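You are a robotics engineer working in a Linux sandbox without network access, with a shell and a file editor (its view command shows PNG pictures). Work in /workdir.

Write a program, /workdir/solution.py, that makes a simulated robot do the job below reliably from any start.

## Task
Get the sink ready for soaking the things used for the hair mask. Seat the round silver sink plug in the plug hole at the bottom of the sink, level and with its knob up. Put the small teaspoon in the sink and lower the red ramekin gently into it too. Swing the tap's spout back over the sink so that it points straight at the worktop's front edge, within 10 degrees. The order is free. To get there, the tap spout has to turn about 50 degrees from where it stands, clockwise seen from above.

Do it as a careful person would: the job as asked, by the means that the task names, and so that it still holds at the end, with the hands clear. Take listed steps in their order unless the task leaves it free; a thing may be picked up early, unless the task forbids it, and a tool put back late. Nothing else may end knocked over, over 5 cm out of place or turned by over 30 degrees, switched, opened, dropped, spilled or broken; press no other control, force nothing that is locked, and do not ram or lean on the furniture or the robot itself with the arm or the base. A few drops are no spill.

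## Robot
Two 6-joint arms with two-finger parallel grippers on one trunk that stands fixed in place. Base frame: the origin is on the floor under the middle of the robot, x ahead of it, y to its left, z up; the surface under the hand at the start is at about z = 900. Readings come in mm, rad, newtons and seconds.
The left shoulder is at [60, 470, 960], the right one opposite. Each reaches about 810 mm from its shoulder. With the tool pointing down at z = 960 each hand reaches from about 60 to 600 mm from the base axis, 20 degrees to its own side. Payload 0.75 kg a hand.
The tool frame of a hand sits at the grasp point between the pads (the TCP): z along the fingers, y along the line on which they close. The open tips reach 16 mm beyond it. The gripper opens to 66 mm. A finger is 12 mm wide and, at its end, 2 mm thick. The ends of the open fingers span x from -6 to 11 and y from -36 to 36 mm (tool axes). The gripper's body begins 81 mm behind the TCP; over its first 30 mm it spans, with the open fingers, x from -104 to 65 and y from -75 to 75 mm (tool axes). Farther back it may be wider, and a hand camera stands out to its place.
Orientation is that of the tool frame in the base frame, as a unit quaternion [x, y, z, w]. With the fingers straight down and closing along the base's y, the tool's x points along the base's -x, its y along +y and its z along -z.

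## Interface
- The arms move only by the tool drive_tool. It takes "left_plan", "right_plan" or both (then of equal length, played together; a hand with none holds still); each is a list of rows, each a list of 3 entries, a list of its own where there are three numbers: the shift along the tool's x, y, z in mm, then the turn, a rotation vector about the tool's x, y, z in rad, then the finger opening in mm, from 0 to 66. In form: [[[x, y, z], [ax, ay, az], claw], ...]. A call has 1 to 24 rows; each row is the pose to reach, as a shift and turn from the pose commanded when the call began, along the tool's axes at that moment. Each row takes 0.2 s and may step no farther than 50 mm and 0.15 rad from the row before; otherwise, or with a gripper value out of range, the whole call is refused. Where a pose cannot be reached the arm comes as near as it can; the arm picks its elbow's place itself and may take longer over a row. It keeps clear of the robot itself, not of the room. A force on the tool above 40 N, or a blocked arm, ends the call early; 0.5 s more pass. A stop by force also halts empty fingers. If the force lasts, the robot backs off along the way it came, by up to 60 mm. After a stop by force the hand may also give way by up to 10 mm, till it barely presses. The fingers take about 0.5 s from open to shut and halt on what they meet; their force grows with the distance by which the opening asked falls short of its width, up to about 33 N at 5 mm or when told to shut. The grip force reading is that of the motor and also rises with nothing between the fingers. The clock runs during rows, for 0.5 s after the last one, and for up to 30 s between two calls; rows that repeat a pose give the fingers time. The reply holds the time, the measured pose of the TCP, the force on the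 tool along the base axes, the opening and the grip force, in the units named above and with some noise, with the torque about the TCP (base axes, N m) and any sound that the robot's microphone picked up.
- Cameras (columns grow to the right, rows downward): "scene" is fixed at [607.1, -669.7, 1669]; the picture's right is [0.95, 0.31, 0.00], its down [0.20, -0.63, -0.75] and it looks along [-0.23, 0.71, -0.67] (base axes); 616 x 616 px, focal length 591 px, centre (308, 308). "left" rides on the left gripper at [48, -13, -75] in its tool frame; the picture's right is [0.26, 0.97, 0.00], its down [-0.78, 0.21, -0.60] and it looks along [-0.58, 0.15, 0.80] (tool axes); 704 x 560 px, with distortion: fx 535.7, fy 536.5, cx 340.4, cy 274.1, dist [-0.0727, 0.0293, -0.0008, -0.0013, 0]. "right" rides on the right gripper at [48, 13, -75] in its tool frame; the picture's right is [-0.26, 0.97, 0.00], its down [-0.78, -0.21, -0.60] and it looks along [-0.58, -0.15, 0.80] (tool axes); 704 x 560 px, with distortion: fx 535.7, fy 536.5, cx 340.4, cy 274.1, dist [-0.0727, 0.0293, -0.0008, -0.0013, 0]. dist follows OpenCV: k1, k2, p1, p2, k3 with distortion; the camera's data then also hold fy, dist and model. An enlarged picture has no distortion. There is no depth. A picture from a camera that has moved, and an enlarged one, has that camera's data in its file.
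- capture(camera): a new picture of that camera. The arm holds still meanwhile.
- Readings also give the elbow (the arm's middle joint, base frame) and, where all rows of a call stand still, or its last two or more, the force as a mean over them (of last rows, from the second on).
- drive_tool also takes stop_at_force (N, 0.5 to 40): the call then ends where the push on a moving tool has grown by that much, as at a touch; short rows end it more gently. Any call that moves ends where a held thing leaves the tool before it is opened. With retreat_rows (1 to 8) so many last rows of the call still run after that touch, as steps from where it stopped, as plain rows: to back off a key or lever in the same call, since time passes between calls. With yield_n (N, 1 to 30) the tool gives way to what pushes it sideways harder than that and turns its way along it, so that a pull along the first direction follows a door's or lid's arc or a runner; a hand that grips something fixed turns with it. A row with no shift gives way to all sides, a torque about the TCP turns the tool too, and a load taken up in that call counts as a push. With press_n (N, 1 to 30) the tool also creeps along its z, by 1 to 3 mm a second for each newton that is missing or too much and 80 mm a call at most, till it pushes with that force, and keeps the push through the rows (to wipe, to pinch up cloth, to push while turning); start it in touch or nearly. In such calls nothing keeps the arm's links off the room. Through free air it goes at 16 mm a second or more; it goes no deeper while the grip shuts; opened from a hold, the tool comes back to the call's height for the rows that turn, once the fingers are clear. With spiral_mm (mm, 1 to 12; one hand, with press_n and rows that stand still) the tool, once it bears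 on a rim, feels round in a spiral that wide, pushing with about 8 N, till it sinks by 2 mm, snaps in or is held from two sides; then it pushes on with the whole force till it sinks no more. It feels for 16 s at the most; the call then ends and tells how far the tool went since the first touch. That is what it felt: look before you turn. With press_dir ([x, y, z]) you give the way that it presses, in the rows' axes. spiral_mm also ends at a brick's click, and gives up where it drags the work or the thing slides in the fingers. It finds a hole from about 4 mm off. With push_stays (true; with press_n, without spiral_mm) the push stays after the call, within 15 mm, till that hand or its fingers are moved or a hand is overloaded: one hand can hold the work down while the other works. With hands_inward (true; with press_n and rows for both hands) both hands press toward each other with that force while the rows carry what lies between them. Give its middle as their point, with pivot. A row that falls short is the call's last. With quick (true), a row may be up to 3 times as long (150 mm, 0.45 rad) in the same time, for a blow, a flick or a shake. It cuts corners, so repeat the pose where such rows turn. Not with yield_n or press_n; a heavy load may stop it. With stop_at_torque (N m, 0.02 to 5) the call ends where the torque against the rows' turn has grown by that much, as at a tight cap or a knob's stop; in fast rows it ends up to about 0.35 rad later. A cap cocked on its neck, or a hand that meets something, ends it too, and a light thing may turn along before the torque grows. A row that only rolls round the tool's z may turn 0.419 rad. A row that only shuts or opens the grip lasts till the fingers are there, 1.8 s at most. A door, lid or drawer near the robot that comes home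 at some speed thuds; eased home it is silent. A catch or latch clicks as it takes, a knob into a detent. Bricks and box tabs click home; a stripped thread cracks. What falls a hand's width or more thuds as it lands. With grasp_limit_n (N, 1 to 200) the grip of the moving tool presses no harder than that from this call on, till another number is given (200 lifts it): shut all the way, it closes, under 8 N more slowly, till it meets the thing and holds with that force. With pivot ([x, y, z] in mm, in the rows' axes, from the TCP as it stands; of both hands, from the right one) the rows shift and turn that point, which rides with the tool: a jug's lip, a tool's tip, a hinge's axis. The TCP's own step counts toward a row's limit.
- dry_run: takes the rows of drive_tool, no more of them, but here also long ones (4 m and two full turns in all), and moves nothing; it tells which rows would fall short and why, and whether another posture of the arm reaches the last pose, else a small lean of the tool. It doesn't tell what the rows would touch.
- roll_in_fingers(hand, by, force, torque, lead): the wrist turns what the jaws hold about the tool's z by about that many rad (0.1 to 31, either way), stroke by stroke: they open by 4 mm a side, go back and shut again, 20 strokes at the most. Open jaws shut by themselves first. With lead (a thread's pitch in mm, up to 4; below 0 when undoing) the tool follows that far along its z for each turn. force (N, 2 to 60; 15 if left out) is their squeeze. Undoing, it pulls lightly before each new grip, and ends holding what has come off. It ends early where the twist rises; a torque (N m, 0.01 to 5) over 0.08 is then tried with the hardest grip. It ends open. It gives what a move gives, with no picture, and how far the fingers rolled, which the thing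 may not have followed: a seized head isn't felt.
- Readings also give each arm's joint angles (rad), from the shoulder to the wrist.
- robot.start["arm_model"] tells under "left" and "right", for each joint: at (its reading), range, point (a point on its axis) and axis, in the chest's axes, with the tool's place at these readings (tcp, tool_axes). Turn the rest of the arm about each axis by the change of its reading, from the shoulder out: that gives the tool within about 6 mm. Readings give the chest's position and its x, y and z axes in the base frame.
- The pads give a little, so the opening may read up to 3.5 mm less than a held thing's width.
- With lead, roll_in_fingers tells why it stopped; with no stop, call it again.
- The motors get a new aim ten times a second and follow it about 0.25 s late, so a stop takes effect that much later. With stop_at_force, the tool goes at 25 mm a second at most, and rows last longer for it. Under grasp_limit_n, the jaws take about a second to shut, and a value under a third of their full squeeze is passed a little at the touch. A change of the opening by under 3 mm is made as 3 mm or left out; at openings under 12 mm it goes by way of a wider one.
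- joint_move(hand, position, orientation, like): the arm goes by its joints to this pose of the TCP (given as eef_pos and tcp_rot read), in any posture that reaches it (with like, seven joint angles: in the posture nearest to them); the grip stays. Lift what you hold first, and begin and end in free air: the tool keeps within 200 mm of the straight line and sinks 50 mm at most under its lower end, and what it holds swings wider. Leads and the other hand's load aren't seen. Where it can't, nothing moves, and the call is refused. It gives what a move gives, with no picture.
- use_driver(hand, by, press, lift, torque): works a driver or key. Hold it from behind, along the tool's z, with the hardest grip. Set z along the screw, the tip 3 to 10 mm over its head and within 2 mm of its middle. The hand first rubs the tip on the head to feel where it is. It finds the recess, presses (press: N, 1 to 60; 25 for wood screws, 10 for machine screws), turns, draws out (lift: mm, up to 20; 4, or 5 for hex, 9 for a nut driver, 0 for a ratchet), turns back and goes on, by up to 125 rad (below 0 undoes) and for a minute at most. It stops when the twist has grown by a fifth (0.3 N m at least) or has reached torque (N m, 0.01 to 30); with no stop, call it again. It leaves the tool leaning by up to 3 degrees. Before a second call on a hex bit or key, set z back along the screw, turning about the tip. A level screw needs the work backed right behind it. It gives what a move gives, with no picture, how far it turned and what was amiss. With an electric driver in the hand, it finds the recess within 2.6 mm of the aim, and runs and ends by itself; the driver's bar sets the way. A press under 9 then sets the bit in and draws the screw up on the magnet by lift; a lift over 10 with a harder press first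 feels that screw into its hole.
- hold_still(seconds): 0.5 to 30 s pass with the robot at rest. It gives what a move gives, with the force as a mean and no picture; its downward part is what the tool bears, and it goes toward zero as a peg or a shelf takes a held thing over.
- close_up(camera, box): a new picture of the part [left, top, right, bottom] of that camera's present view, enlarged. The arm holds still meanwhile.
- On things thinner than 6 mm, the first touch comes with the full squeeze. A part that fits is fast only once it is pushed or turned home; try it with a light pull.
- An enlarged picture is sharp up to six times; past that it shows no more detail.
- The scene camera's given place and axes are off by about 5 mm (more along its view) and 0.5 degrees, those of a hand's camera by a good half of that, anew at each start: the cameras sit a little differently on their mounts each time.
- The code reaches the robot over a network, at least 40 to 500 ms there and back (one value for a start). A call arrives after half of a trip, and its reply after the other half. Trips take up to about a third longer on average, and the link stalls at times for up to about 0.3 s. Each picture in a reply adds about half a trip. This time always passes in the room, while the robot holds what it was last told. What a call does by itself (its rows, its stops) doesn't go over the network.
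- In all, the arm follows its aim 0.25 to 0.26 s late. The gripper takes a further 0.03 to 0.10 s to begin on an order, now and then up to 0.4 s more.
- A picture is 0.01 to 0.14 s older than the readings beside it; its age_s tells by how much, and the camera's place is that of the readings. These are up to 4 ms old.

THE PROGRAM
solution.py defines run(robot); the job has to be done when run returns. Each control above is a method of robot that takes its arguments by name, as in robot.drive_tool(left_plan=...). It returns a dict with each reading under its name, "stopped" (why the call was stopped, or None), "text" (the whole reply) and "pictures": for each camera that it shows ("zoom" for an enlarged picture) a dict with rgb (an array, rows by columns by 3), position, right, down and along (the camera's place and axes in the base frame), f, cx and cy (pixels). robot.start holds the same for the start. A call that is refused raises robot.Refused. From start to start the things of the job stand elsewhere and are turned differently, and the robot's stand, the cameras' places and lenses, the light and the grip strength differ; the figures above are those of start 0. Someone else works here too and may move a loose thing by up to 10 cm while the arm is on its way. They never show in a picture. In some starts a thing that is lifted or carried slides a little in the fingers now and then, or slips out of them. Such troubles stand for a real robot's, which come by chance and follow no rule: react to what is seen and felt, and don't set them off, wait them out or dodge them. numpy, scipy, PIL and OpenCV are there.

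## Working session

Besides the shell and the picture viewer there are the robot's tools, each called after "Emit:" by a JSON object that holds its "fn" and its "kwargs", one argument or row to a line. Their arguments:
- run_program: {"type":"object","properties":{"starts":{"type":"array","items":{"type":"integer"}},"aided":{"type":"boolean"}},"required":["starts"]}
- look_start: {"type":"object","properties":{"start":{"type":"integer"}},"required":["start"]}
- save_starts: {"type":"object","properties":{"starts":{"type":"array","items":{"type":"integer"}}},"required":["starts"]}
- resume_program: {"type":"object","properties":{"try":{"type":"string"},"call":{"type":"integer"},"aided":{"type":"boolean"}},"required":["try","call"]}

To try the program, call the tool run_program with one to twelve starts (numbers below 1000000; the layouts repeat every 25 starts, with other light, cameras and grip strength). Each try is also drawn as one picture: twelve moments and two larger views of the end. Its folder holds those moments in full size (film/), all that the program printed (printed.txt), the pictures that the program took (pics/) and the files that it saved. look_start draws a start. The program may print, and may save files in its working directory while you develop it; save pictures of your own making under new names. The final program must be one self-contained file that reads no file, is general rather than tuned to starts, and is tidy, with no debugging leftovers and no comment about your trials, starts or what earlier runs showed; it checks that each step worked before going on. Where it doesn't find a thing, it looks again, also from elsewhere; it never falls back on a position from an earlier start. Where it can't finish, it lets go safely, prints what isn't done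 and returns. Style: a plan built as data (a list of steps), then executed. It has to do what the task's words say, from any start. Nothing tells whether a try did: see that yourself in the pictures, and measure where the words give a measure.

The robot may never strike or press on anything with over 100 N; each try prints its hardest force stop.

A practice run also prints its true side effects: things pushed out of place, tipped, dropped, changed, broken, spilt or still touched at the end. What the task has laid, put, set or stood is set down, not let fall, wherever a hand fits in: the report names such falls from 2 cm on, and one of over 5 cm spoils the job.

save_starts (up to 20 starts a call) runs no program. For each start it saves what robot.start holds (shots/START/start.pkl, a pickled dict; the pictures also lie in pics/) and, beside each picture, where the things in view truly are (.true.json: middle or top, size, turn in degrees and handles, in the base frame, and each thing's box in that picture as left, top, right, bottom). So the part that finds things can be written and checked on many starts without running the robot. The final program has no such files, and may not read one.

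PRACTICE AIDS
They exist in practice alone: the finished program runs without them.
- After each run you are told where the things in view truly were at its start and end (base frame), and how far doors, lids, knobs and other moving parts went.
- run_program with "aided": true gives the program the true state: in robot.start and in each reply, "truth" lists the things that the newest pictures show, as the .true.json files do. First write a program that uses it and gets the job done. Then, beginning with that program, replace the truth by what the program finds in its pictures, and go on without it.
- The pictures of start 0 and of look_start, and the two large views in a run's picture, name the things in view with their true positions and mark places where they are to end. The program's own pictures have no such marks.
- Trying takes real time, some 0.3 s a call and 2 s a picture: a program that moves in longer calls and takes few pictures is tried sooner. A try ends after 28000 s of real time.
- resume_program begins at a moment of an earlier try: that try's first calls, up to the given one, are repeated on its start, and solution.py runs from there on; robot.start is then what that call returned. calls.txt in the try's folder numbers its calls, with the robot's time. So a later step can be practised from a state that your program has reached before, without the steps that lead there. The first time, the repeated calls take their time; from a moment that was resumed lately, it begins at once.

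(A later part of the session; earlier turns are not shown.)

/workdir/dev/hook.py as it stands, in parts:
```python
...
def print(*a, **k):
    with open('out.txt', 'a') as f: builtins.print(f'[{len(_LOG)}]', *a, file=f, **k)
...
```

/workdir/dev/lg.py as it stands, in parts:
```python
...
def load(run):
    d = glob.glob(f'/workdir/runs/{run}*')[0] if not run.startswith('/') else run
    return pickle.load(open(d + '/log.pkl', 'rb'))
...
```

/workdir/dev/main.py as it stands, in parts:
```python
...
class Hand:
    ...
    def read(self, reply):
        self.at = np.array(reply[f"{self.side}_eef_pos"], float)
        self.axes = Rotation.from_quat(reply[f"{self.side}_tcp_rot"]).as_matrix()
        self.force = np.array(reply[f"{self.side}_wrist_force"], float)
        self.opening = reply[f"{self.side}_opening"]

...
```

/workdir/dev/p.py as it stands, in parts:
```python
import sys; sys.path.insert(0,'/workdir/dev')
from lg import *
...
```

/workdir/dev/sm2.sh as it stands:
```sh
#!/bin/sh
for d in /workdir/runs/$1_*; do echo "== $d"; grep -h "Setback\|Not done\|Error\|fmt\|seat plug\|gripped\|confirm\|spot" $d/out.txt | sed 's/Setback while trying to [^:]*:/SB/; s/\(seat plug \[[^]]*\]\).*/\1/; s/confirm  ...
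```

```bash
cd /workdir; cat runs/036_start73/out.txt | cut -c1-170 | sed -n 20,120p; cat runs/036_start73/printed.txt | head -20
```

```text
[104] Done: put the teaspoon in the sink
[107] confirm red ramekin [295.   -76.17 896.41  -0.    -0.01   0.  ] 0.99
[109] near red ramekin [293.33 -72.66 899.34   0.02  -0.01  -0.  ]
[113] gripped red ramekin left 5.6 turn 16 tilt 14
[113] spot [ -90. -115.    0.] -10
[116] Setback while trying to lower the red ramekin into the sink: it slipped out of the fingers
[128] survey []
[130] scan red ramekin [501.46 202.26 725.26   0.01   0.01  -0.  ] 0.00
[132] scan red ramekin [499.55 202.31 725.3    0.     0.01  -0.  ] 0.00
[134] scan red ramekin [375.81 207.93 909.37  -0.01   0.01   0.  ] 0.00
[136] scan red ramekin [ 418.85 -174.16  900.57   -0.02   -0.01    0.  ] 0.00
[138] scan red ramekin [494.18 201.31 725.67   0.01   0.01  -0.  ] 0.00
[141] scan red ramekin [654.92 119.61 706.84   0.02   0.02   0.  ] 0.00
[144] scan red ramekin [273.94  70.89 887.49  -0.01   0.01   0.  ] 0.00
[146] scan red ramekin [249.53 260.27 918.5    0.01   0.02   0.  ] 0.00
[148] scan red ramekin [567.48 283.34 704.61  -0.03  -0.01  -0.  ] 0.00
[150] scan red ramekin [564.88 285.3  699.87   0.06  -0.    -0.  ] 0.00
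[153] scan red ramekin [ 522.36 -185.52  887.53    0.01    0.02    0.  ] 0.00
[155] scan red ramekin [ 232.27 -171.97  900.58    0.02   -0.      0.  ] 0.00
[158] scan red ramekin [564.08 288.29 702.27   0.02   0.01  -0.  ] 0.00
[160] scan red ramekin [253.57 428.51 900.32   0.01   0.     0.  ] 0.00
[160] Setback while trying to lower the red ramekin into the sink: the red ramekin was not found
[160] Setback while letting go: the place is out of reach
[169] survey []
[171] scan red ramekin [351.69 456.02 922.41  -0.01   0.     0.  ] 0.00
[173] scan red ramekin [353.3  259.76 925.17  -0.04   0.02   0.  ] 0.31
[175] scan red ramekin [369.86 214.14 921.74   0.01   0.     0.  ] 0.00
[177] scan red ramekin [279.57  68.32 875.47  -0.01  -0.    -0.  ] 0.00
[180] scan red ramekin [ 229.82 -181.34  903.31    0.02    0.      0.  ] 0.00
[183] scan red ramekin [ 510.46 -150.49  879.76    0.01   -0.01   -0.  ] 0.00
[186] scan red ramekin [ 520.46 -185.52  888.13   -0.01    0.01   -0.  ] 0.00
[189] scan red ramekin [500.04 201.5  724.99   0.     0.    -0.  ] 0.00
[191] scan red ramekin [494.21 200.47 725.71  -0.     0.     0.  ] 0.00
[193] scan red ramekin [565.4  285.91 700.57   0.04  -0.01  -0.  ] 0.00
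[196] scan red ramekin [625.7  136.99 739.11   0.02  -0.     0.  ] 0.00
[199] scan red ramekin [566.92 284.08 704.14  -0.02  -0.01  -0.  ] 0.00
[201] scan red ramekin [562.67 290.26 705.27   0.01  -0.     0.  ] 0.00
[201] Setback while trying to lower the red ramekin into the sink: the red ramekin was not found
[212] survey []
[214] scan red ramekin [253.43 427.06 900.52   0.02   0.    -0.  ] 0.00
[216] scan red ramekin [352.82 260.67 926.28  -0.03   0.02  -0.  ] 0.31
[218] scan red ramekin [373.18 213.35 915.36  -0.02   0.    -0.  ] 0.00
[220] scan red ramekin [265.13  76.44 911.11  -0.01  -0.02  -0.  ] 0.00
[223] scan red ramekin [ 229.72 -166.16  868.72    0.02   -0.      0.  ] 0.00
[226] scan red ramekin [ 509.63 -150.25  880.64    0.01    0.06    0.  ] 0.00
[229] scan red ramekin [ 520.87 -185.77  888.43   -0.02    0.01    0.  ] 0.00
[232] scan red ramekin [499.8  201.19 724.86  -0.01   0.01   0.  ] 0.00
[234] scan red ramekin [494.12 200.55 725.33  -0.     0.01   0.  ] 0.00
[236] scan red ramekin [566.03 285.32 697.96   0.04  -0.     0.  ] 0.00
[239] scan red ramekin [655.69 119.39 706.69  -0.     0.06   0.  ] 0.00
[242] scan red ramekin [567.39 284.03 704.24  -0.02  -0.01  -0.  ] 0.00
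[244] scan red ramekin [563.23 289.82 701.53   0.04   0.    -0.  ] 0.00
[244] Setback while trying to lower the red ramekin into the sink: the red ramekin was not found
[255] survey []
[257] scan red ramekin [253.75 426.96 900.33   0.03  -0.     0.  ] 0.00
[259] scan red ramekin [248.36 296.83 921.14  -0.01   0.01   0.  ] 0.00
[261] scan red ramekin [393.7  210.13 871.71  -0.01   0.03   0.  ] 0.00
[263] scan red ramekin [269.09  72.81 900.3   -0.    -0.01   0.  ] 0.00
[266] scan red ramekin [ 229.11 -183.11  910.88    0.02    0.     -0.  ] 0.00
[269] scan red ramekin [ 511.89 -151.54  879.71    0.      0.06    0.  ] 0.00
[272] scan red ramekin [ 523.63 -185.58  888.58    0.04    0.02    0.  ] 0.00
[275] scan red ramekin [499.84 201.15 724.87  -0.01   0.01   0.  ] 0.00
[277] scan red ramekin [494.64 200.61 725.34  -0.    -0.01  -0.  ] 0.00
[279] scan red ramekin [565.29 285.87 700.99   0.03  -0.01  -0.  ] 0.00
[282] scan red ramekin [617.13 141.74 749.09   0.    -0.01   0.  ] 0.00
[285] scan red ramekin [566.7  284.32 704.58  -0.02  -0.01  -0.  ] 0.00
[287] scan red ramekin [561.29 290.38 703.98   0.02   0.02  -0.  ] 0.00
[287] Setback while trying to lower the red ramekin into the sink: the red ramekin was not found
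[298] survey []
[300] scan red ramekin [242.56 437.17 921.73  -0.     0.    -0.  ] 0.00
[302] scan red ramekin [352.79 260.07 926.74  -0.03   0.02  -0.  ] 0.32
[304] scan red ramekin [373.39 212.58 910.54  -0.     0.03   0.  ] 0.00
[306] scan red ramekin [264.29  76.54 910.17  -0.03   0.01  -0.  ] 0.00
[309] scan red ramekin [ 229.53 -179.91  902.56    0.01    0.01    0.  ] 0.00
[312] scan red ramekin [ 513.45 -150.2   880.47    0.01    0.04   -0.  ] 0.00
[315] scan red ramekin [ 521.78 -186.24  888.82    0.01    0.01   -0.  ] 0.00
[318] scan red ramekin [499.42 201.6  725.25  -0.     0.01  -0.  ] 0.00
[320] scan red ramekin [494.49 200.63 725.26   0.    -0.01  -0.  ] 0.00
[322] scan red ramekin [564.78 285.52 701.27   0.05  -0.02  -0.  ] 0.00
[325] scan red ramekin [618.43 141.61 748.02  -0.02   0.02  -0.  ] 0.00
[328] scan red ramekin [567.09 283.56 705.32  -0.03  -0.01  -0.  ] 0.00
[330] scan red ramekin [562.91 290.22 704.66   0.01  -0.     0.  ] 0.00
[330] Setback while trying to lower the red ramekin into the sink: the red ramekin was not found
[341] survey []
[343] scan red ramekin [241.89 438.95 922.51   0.     0.     0.  ] 0.00
[345] scan red ramekin [355.89 258.79 921.16  -0.02   0.03   0.  ] 0.29
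[347] scan red ramekin [374.99 213.75 910.98  -0.01   0.01   0.  ] 0.00
[349] scan red ramekin [264.34  75.36 910.07   0.01  -0.     0.  ] 0.00
[352] scan red ramekin [ 229.46 -180.38  903.42    0.     -0.      0.  ] 0.00
[355] scan red ramekin [ 510.49 -151.16  880.07    0.01    0.05   -0.  ] 0.00
[358] scan red ramekin [ 521.36 -186.12  887.75    0.01    0.01    0.  ] 0.00
[361] scan red ramekin [499.95 201.27 725.19  -0.01   0.01  -0.  ] 0.00
[363] scan red ramekin [494.18 200.68 725.42   0.     0.01  -0.  ] 0.00
[365] scan red ramekin [564.23 286.05 702.64   0.04  -0.01   0.  ] 0.00
[368] scan red ramekin [653.55 117.07 705.05   0.01   0.02   0.  ] 0.00
[371] scan red ramekin [567.28 283.66 704.7   -0.03  -0.01  -0.  ] 0.00
[373] scan red ramekin [562.72 289.19 702.33   0.01   0.    -0.  ] 0.00
[373] Setback while trying to lower the red ramekin into the sink: the red ramekin was not found
[384] survey []
[386] scan red ramekin [252.95 427.52 901.6   -0.     0.01  -0.  ] 0.00
[388] scan red ramekin [371.99 257.71 871.42   0.03  -0.03   0.  ] 0.00
```

View /workdir/runs/036_start73/film.png

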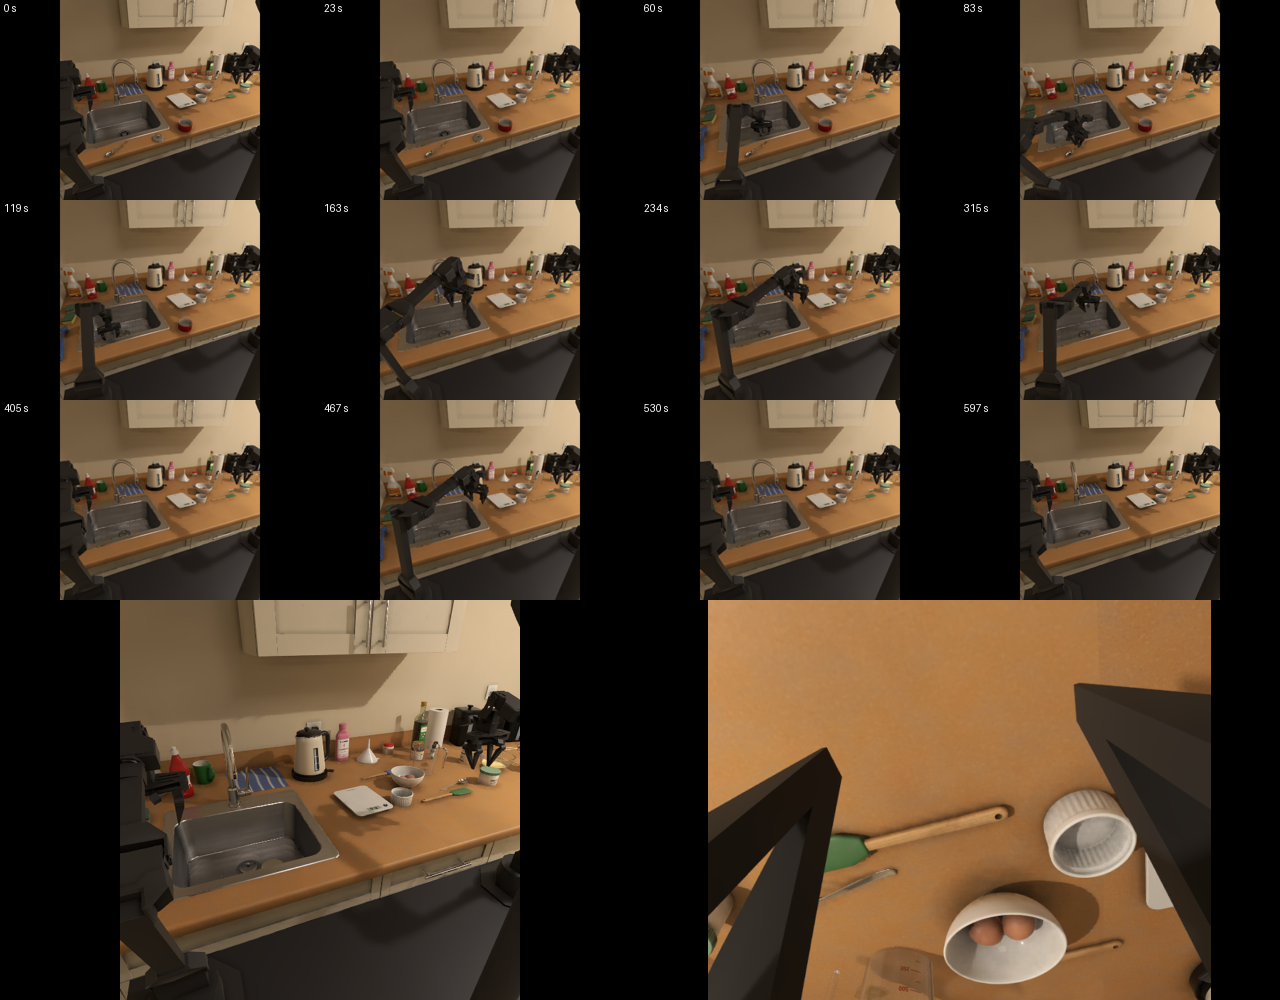

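```bash
cd /workdir && tail -12 runs/036_start73/out.txt | cut -c1-170; python3 dev/lg.py 036_start73 109 119; python3 - <<'EOF'
import sys; sys.path.insert(0,'/workdir/dev')
from lg import *
s,l=load('036_start73')
for i in (114,115,116,117): print(i, l[i-1][2]['text'][:420].replace('\n',' | '))
EOF
python3 dev/lg.py 036_start73 pics 2 600 109 130 132 138
```

```text
[411] scan red ramekin [624.81 137.35 740.38  -0.01   0.01   0.  ] 0.00
[414] scan red ramekin [567.1  284.04 704.61  -0.02  -0.01  -0.  ] 0.00
[416] scan red ramekin [562.28 289.69 702.32   0.02   0.    -0.  ] 0.00
[416] Setback while trying to lower the red ramekin into the sink: the red ramekin was not found
[421] seat plug [ 1.5 -0.5  0. ] [577.2  279.03 729.35   0.01   0.    -0.  ]
[421] Done: see that the plug is still seated
[424] spout 48.7 0.85
[441] spout -1.6 0.80
[441] Done: swing the spout straight
[442] Done: take the hands clear
[442] Not done: lower the red ramekin into the sink
[442] cpu 50
109 capture {'camera': 'left'}
110 l 3 d [0. 0. 0.] g 44 | at [316.9 -36.6 968.9] y-47 t13 F [-11  22  -5] op 44.0 
111 l 4 d [  5.6  -5.1 -24. ] g 44 | at [322.5 -43.  945.7] y-47 t13 F [-13  23  -4] op 44.0 
112 l 1 d [ 1.1 -0.5 -6.7] g 44 | at [324.6 -45.5 942.1] y-47 t13 F [-5 11  0] op 44.0 
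113 l 3 d [0. 0. 0.] g 0 | at [325.  -46.9 941.4] y-47 t14 F [-1  2  4] op 5.6 
114 l 4 d [ 0.1 -0.9 31.6] g 0 | at [324.9 -43.9 964. ] y-47 t13 F [-12  26  -9] op 5.3 
115 l 1 d [ 0.  -0.2  9. ] g 0 | at [324.9 -44.  974. ] y-47 t13 F [-13  27  -9] op 5.3 
116 l 18 d [ 30.3 299.8   8.7] g 0 | at [457.3 147.2 967.1] y-18 t12 F [ 1 -3  2] op 0.0 stopped in row 13 (left hand): the held thing left the tool; the comma
117 l 3 d [0. 0. 0.] g 20 | at [457.3 147.2 967.1] y-18 t12 F [-1  0  0] op 19.9 
118 l 6 d [ 1.3  0.1 50. ] g 20 | at [ 456.3  146.5 1002.4] y-18 t11 F [-3  1 -9] op 19.9 
119 l 3 d [0. 0. 0.] g 66 | at [ 456.5  146.4 1003.1] y-18 t11 F [ 4 -6 -4] op 65.5 
114 clock: 139.5 | left_eef_pos: [324.9, -43.9, 964.0] | left_tcp_rot: [0.396, 0.911, -0.036, 0.105] | left_wrist_force: [-12.0, 25.5, -8.9] | left_wrist_torque: [-0.29, -0.19, 0.05] | left_opening: 5.3 | left_gripper_force: 26.1 | left_joint angles: [1.124, 0.693, 0.0, 0.859, -0.084, 1.386, 0.311] | left_elbow: [162.9, 256.0, 1153.0] | right_eef_pos: [299.9, -470.0, 1158.5] | right_tcp_rot: [0.002, 1.0, 0.002, -0.003] | right_wrist_force: [1
115 clock: 140.2 | left_eef_pos: [324.9, -44.0, 974.0] | left_tcp_rot: [0.396, 0.911, -0.037, 0.106] | left_wrist_force: [-13.1, 27.0, -8.9] | left_wrist_torque: [-0.24, -0.22, -0.01] | left_opening: 5.3 | left_gripper_force: 26.5 | left_joint angles: [1.122, 0.693, 0.0, 0.826, -0.084, 1.417, 0.307] | left_elbow: [162.9, 256.0, 1153.0] | right_eef_pos: [299.9, -470.0, 1158.5] | right_tcp_rot: [0.002, 1.0, 0.002, -0.003] | right_wrist_force: [
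116 clock: 143.9 | left_eef_pos: [457.3, 147.2, 967.1] | left_tcp_rot: [0.16, 0.981, -0.006, 0.106] | left_wrist_force: [1.4, -2.7, 1.8] | left_wrist_torque: [0.18, 0.17, 0.0] | left_opening: 0.0 | left_gripper_force: 20.5 | left_joint angles: [0.723, 0.426, 0.0, 1.299, -0.108, 1.232, 0.426] | left_elbow: [194.0, 352.0, 1209.0] | right_eef_pos: [299.9, -470.0, 1158.5] | right_tcp_rot: [0.002, 1.0, 0.002, -0.003] | right_wrist_force: [-0.2, 0.
117 clock: 145.2 | left_eef_pos: [457.3, 147.2, 967.1] | left_tcp_rot: [0.16, 0.981, -0.006, 0.106] | left_wrist_force: [-0.7, 0.2, 0.0] | left_mean force: [-0.17, 0.03, 0.28] | left_wrist_torque: [0.07, 0.1, 0.02] | left_opening: 19.9 | left_gripper_force: 0.1 | left_joint angles: [0.723, 0.426, 0.0, 1.299, -0.108, 1.232, 0.426] | left_elbow: [194.0, 352.0, 1209.0] | right_eef_pos: [299.9, -470.0, 1158.5] | right_tcp_rot: [0.002, 1.0, 0.002,
```

View /tmp/a.png

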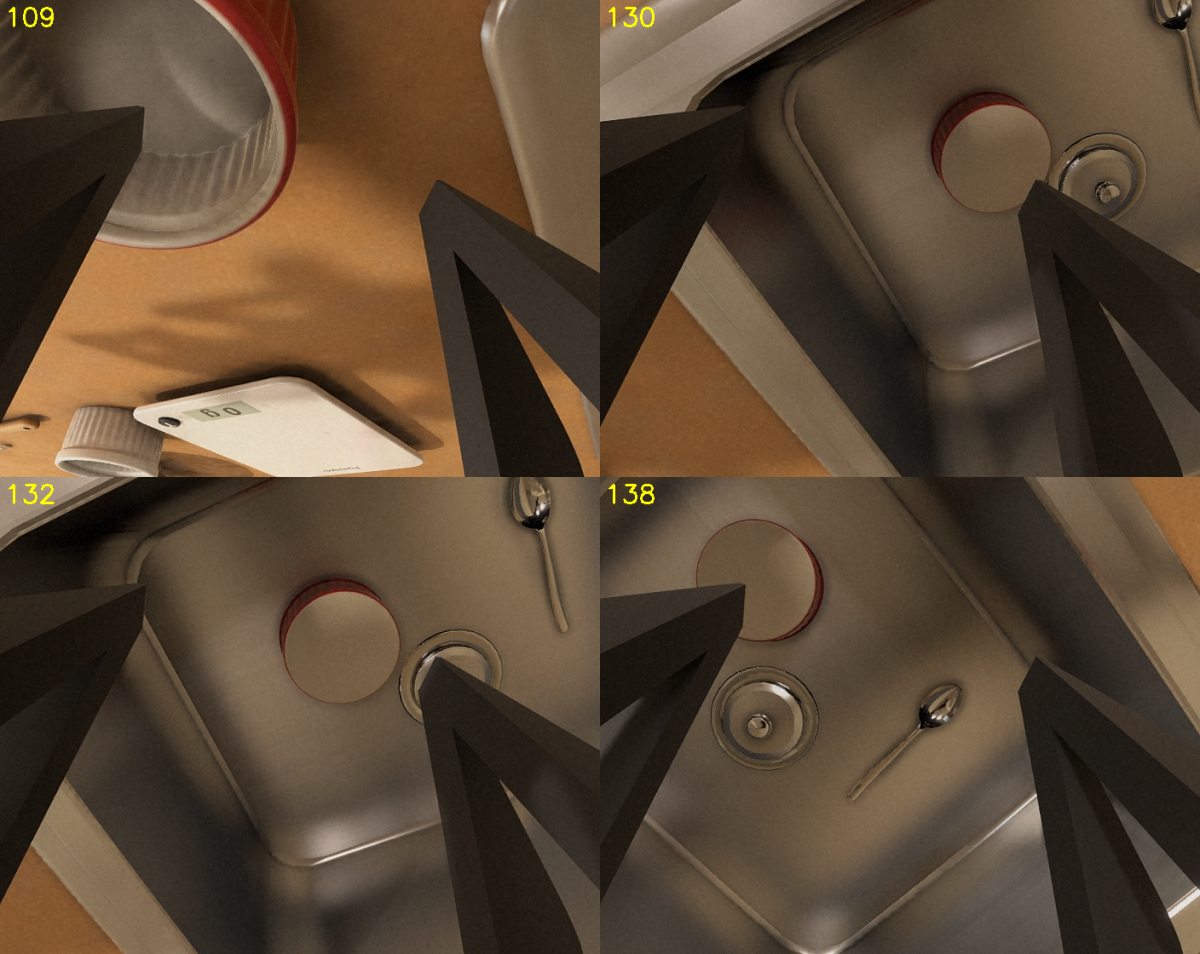

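```bash
cd /workdir; for d in runs/036_*; do echo "== $d: $(grep -h 'Setback\|Not done\|Error\|seat plug\|gripped\|spout ' $d/out.txt | grep -v 'Done' | sed 's/Setback while trying to [^:]*:/SB/; s/\(seat plug \[[^]]*\]\).*/\1/; s/teaspoon/sp/; s/red ramekin/ram/; s/gripped/g/; s/ turn/ y/; s/ tilt/ t/; s/^\[[0-9]*\] //' | tr -s ' ' | head -22 | tr '\n' ';')"; done
```

```text
== runs/036_start64: g plug left 19.2 y -0 t 20;seat plug [0. 1. 0.];g sp left 5.3 y -70 t 0;g ram left 5.0 y -5 t 0;seat plug [-0.5 1.5 0. ];spout 50.3 0.88;spout -1.1 0.89;
== runs/036_start65: g plug left 19.4 y 0 t 20;seat plug [-1.5 1. 0. ];g sp left 4.9 y -59 t 0;SB the ram is not where it was;g ram right 4.3 y 5 t 0;g ram left 5.8 y 57 t 0;seat plug [-1. 0. 0.];spout 49.4 0.85;spout -1.1 0.88;
== runs/036_start66: g plug left 19.3 y -1 t 20;seat plug [-1. 0.5 0. ];g sp left 4.8 y -92 t 0;g ram left 6.3 y -4 t 20;seat plug [-1. 0.5 0. ];spout 50.1 0.84;spout -1.3 0.82;
== runs/036_start67: g plug left 18.8 y 1 t 20;seat plug [1.5 0.5 0. ];g sp left 5.0 y -41 t 0;g ram right 4.6 y 5 t 0;g ram left 4.6 y -3 t 20;seat plug [2. 0. 0.];spout 51.1 0.81;spout -1.0 0.84;
== runs/036_start68: g plug left 19.4 y 1 t 20;seat plug [-1.5 1.5 0. ];g sp left 4.9 y 78 t 0;g ram left 4.6 y -4 t 0;seat plug [-1.5 1.5 0. ];spout 49.6 0.89;spout -1.9 0.90;
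== runs/036_start69: g plug left 19.6 y -1 t 20;seat plug [1. 0.5 0. ];g sp left 5.0 y -27 t 0;g ram right 5.5 y 5 t 0;g ram left 4.6 y 16 t 14;seat plug [1. 0.5 0. ];spout 49.7 0.89;spout -0.8 0.82;
== runs/036_start70: g plug left 19.1 y -2 t 20;SB it slipped out of the fingers;g plug left 19.1 y -2 t 20;SB it slipped out of the fingers;g plug left 19.1 y -2 t 20;seat plug [-4. 1. 0.];g sp left 5.0 y -8 t 0;g ram right 5.0 y 5 t 0;g ram left 5.0 y 15 t 7;seat plug [-4. 1. 0.];spout 50.5 0.89;spout -2.1 0.87;
== runs/036_start71: g plug left 18.8 y 1 t 20;seat plug [-2.5 0.5 0. ];g sp left 5.0 y -36 t 0;g ram left 5.6 y 37 t 0;seat plug [-2.5 0.5 0. ];spout 49.2 0.86;spout -1.8 0.84;
== runs/036_start72: g plug left 19.0 y 1 t 20;seat plug [-1. -1. 0.];g sp left 5.0 y -36 t 0;g ram left 5.4 y 17 t 14;seat plug [-1.5 -1. 0. ];spout 48.5 0.82;spout -2.2 0.79;
== runs/036_start73: g plug left 19.6 y 0 t 20;seat plug [ 1.5 -0.5 0. ];g sp left 5.3 y -32 t 0;g ram left 5.6 y 16 t 14;SB it slipped out of the fingers;SB the ram was not found;Setback while letting go: the place is out of reach;SB the ram was not found;SB the ram was not found;SB the ram was not found;SB the ram was not found;SB the ram was not found;SB the ram was not found;seat plug [ 1.5 -0.5 0. ];spout 48.7 0.85;spout -1.6 0.80;Not done: lower the ram into the sink;
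== runs/036_start74: g plug left 19.5 y 1 t 20;SB it slipped out of the fingers;g plug left 18.9 y 1 t 20;seat plug [0.5 1.5 0. ];g sp left 5.0 y -59 t 0;g ram right 5.1 y 4 t 0;SB it slipped out of the fingers;g ram right 4.8 y 4 t 0;g ram left 4.6 y 58 t 0;seat plug [0.5 1.5 0. ];spout 49.9 0.90;spout -2.2 0.85;
== runs/036_start75: g plug left 19.6 y 0 t 20;seat plug [-0.5 -0.5 0. ];g sp left 5.2 y -65 t 0;g ram right 6.3 y 5 t 0;SB it slipped out of the fingers;SB the ram is not where it was;g ram right 4.9 y 5 t 0;g ram left 5.6 y 36 t 7;seat plug [-0.5 -0.5 0. ];spout 49.3 0.88;spout -1.9 0.88;
```

```bash
cd /workdir && python3 - <<'EOF'
import sys, glob; sys.path.insert(0,'/workdir/dev')
from lg import *
for d in sorted(glob.glob('/workdir/runs/036_*')+glob.glob('/workdir/runs/028_*')+glob.glob('/workdir/runs/025_*')):
    s,l=load(d)
    for i,(n,k,r) in enumerate(l):
        if n=='drive_tool' and r['stopped'] and 'left the tool' in r['stopped']:
            sd='right' if 'right_plan' in k else 'left'
            if k[sd+'_plan'][-1][2]!=0: continue
            j=i
            while not (l[j][0]=='drive_tool' and sd+'_plan' in l[j][1] and l[j][1][sd+'_plan'][-1][2]!=0): j-=1
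            g=next(x for x in l[j+1:] if x[0]=='drive_tool')[2]; p=l[i-1][2]
            print(d[-11:], i+1, sd, 'grip op',g[sd+'_opening'],'N',g[sd+'_gripper_force'],'at',np.round(g[sd+'_eef_pos']),'| before op',p.get(sd+'_opening'),'| lost at',np.round(r[sd+'_eef_pos']), 'rise',round(r[sd+'_eef_pos'][2]-g[sd+'_eef_pos'][2]), r['stopped'][8:17])
EOF
```

```text
025_start41 35 left grip op 19.3 N 26.3 at [272. 143. 931.] | before op 19.3 | lost at [370. 192. 979.] rise 48 in row 8 
025_start41 398 left grip op 19.1 N 26.3 at [340. 174. 934.] | before op 19.1 | lost at [526. 263. 980.] rise 46 in row 11
025_start49 36 left grip op 19.6 N 26.9 at [267. 132. 926.] | before op 19.6 | lost at [343. 167. 979.] rise 53 in row 7 
025_start49 113 left grip op 4.9 N 26.6 at [285. 274. 916.] | before op 4.9 | lost at [319. 291. 960.] rise 44 in row 6 
028_start56 37 left grip op 19.4 N 29.2 at [256. 136. 931.] | before op 19.4 | lost at [403. 200. 978.] rise 47 in row 10
028_start62 87 left grip op 5.3 N 28.9 at [283. 464. 917.] | before op 5.3 | lost at [382. 448. 958.] rise 41 in row 7 
028_start63 129 left grip op 5.4 N 32.8 at [310.  83. 945.] | before op 5.1 | lost at [434. 132. 988.] rise 44 in row 10
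036_start70 34 left grip op 19.1 N 33.2 at [275.  65. 932.] | before op 19.1 | lost at [274.  67. 966.] rise 34 in row 3 
036_start70 60 left grip op 19.1 N 32.8 at [276.  68. 935.] | before op 20.2 | lost at [275.  70. 966.] rise 32 in row 1 
036_start73 116 left grip op 5.6 N 25.7 at [325. -47. 941.] | before op 5.3 | lost at [457. 147. 967.] rise 26 in row 13
036_start74 35 left grip op 19.5 N 33.2 at [269. 132. 927.] | before op 19.4 | lost at [315. 156. 974.] rise 47 in row 6 
036_start74 151 right grip op 5.1 N 32.5 at [ 356. -146.  939.] | before op 5.0 | lost at [ 356. -148.  971.] rise 32 in row 2 
036_start75 128 right grip op 6.3 N 23.8 at [ 403. -118.  943.] | before op 5.2 | lost at [320. -83. 968.] rise 24 in row 6 
```

```bash
cd /workdir && cp dev/main.py solution.py && python3 - <<'EOF'
import ast,re
src=open('/workdir/solution.py').read(); t=ast.parse(src)
names=[n.name for n in ast.walk(t) if isinstance(n,(ast.FunctionDef,ast.ClassDef))]
names+=[x.id for n in t.body if isinstance(n,ast.Assign) for tg in n.targets for x in ast.walk(tg) if isinstance(x,ast.Name)]
print('unused:',[n for n in names if len(re.findall(r'\b'+n+r'\b',src))<2])
print('open/pickle/truth:',re.findall(r'\bopen\(|pickle|truth|imwrite',src))
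print('max line',max(map(len,src.splitlines())), 'lines',len(src.splitlines()))
print([l.strip() for l in src.splitlines() if 'print(' in l])
EOF
md5sum solution.py dev/main.py
```

```text
unused: ['run']
open/pickle/truth: []
max line 116 lines 1227
['print(f"Setback while setting down: {setback}")', 'print(f"Setback while trying to {step.goal}: {setback}")', 'print(f"Setback while letting go: {setback}")', 'print(f"Done: {step.goal}")', 'print(f"Not done: {step.goal}")']
143aa7eb4402a7a868ed62656f040a80  solution.py
143aa7eb4402a7a868ed62656f040a80  dev/main.py
```

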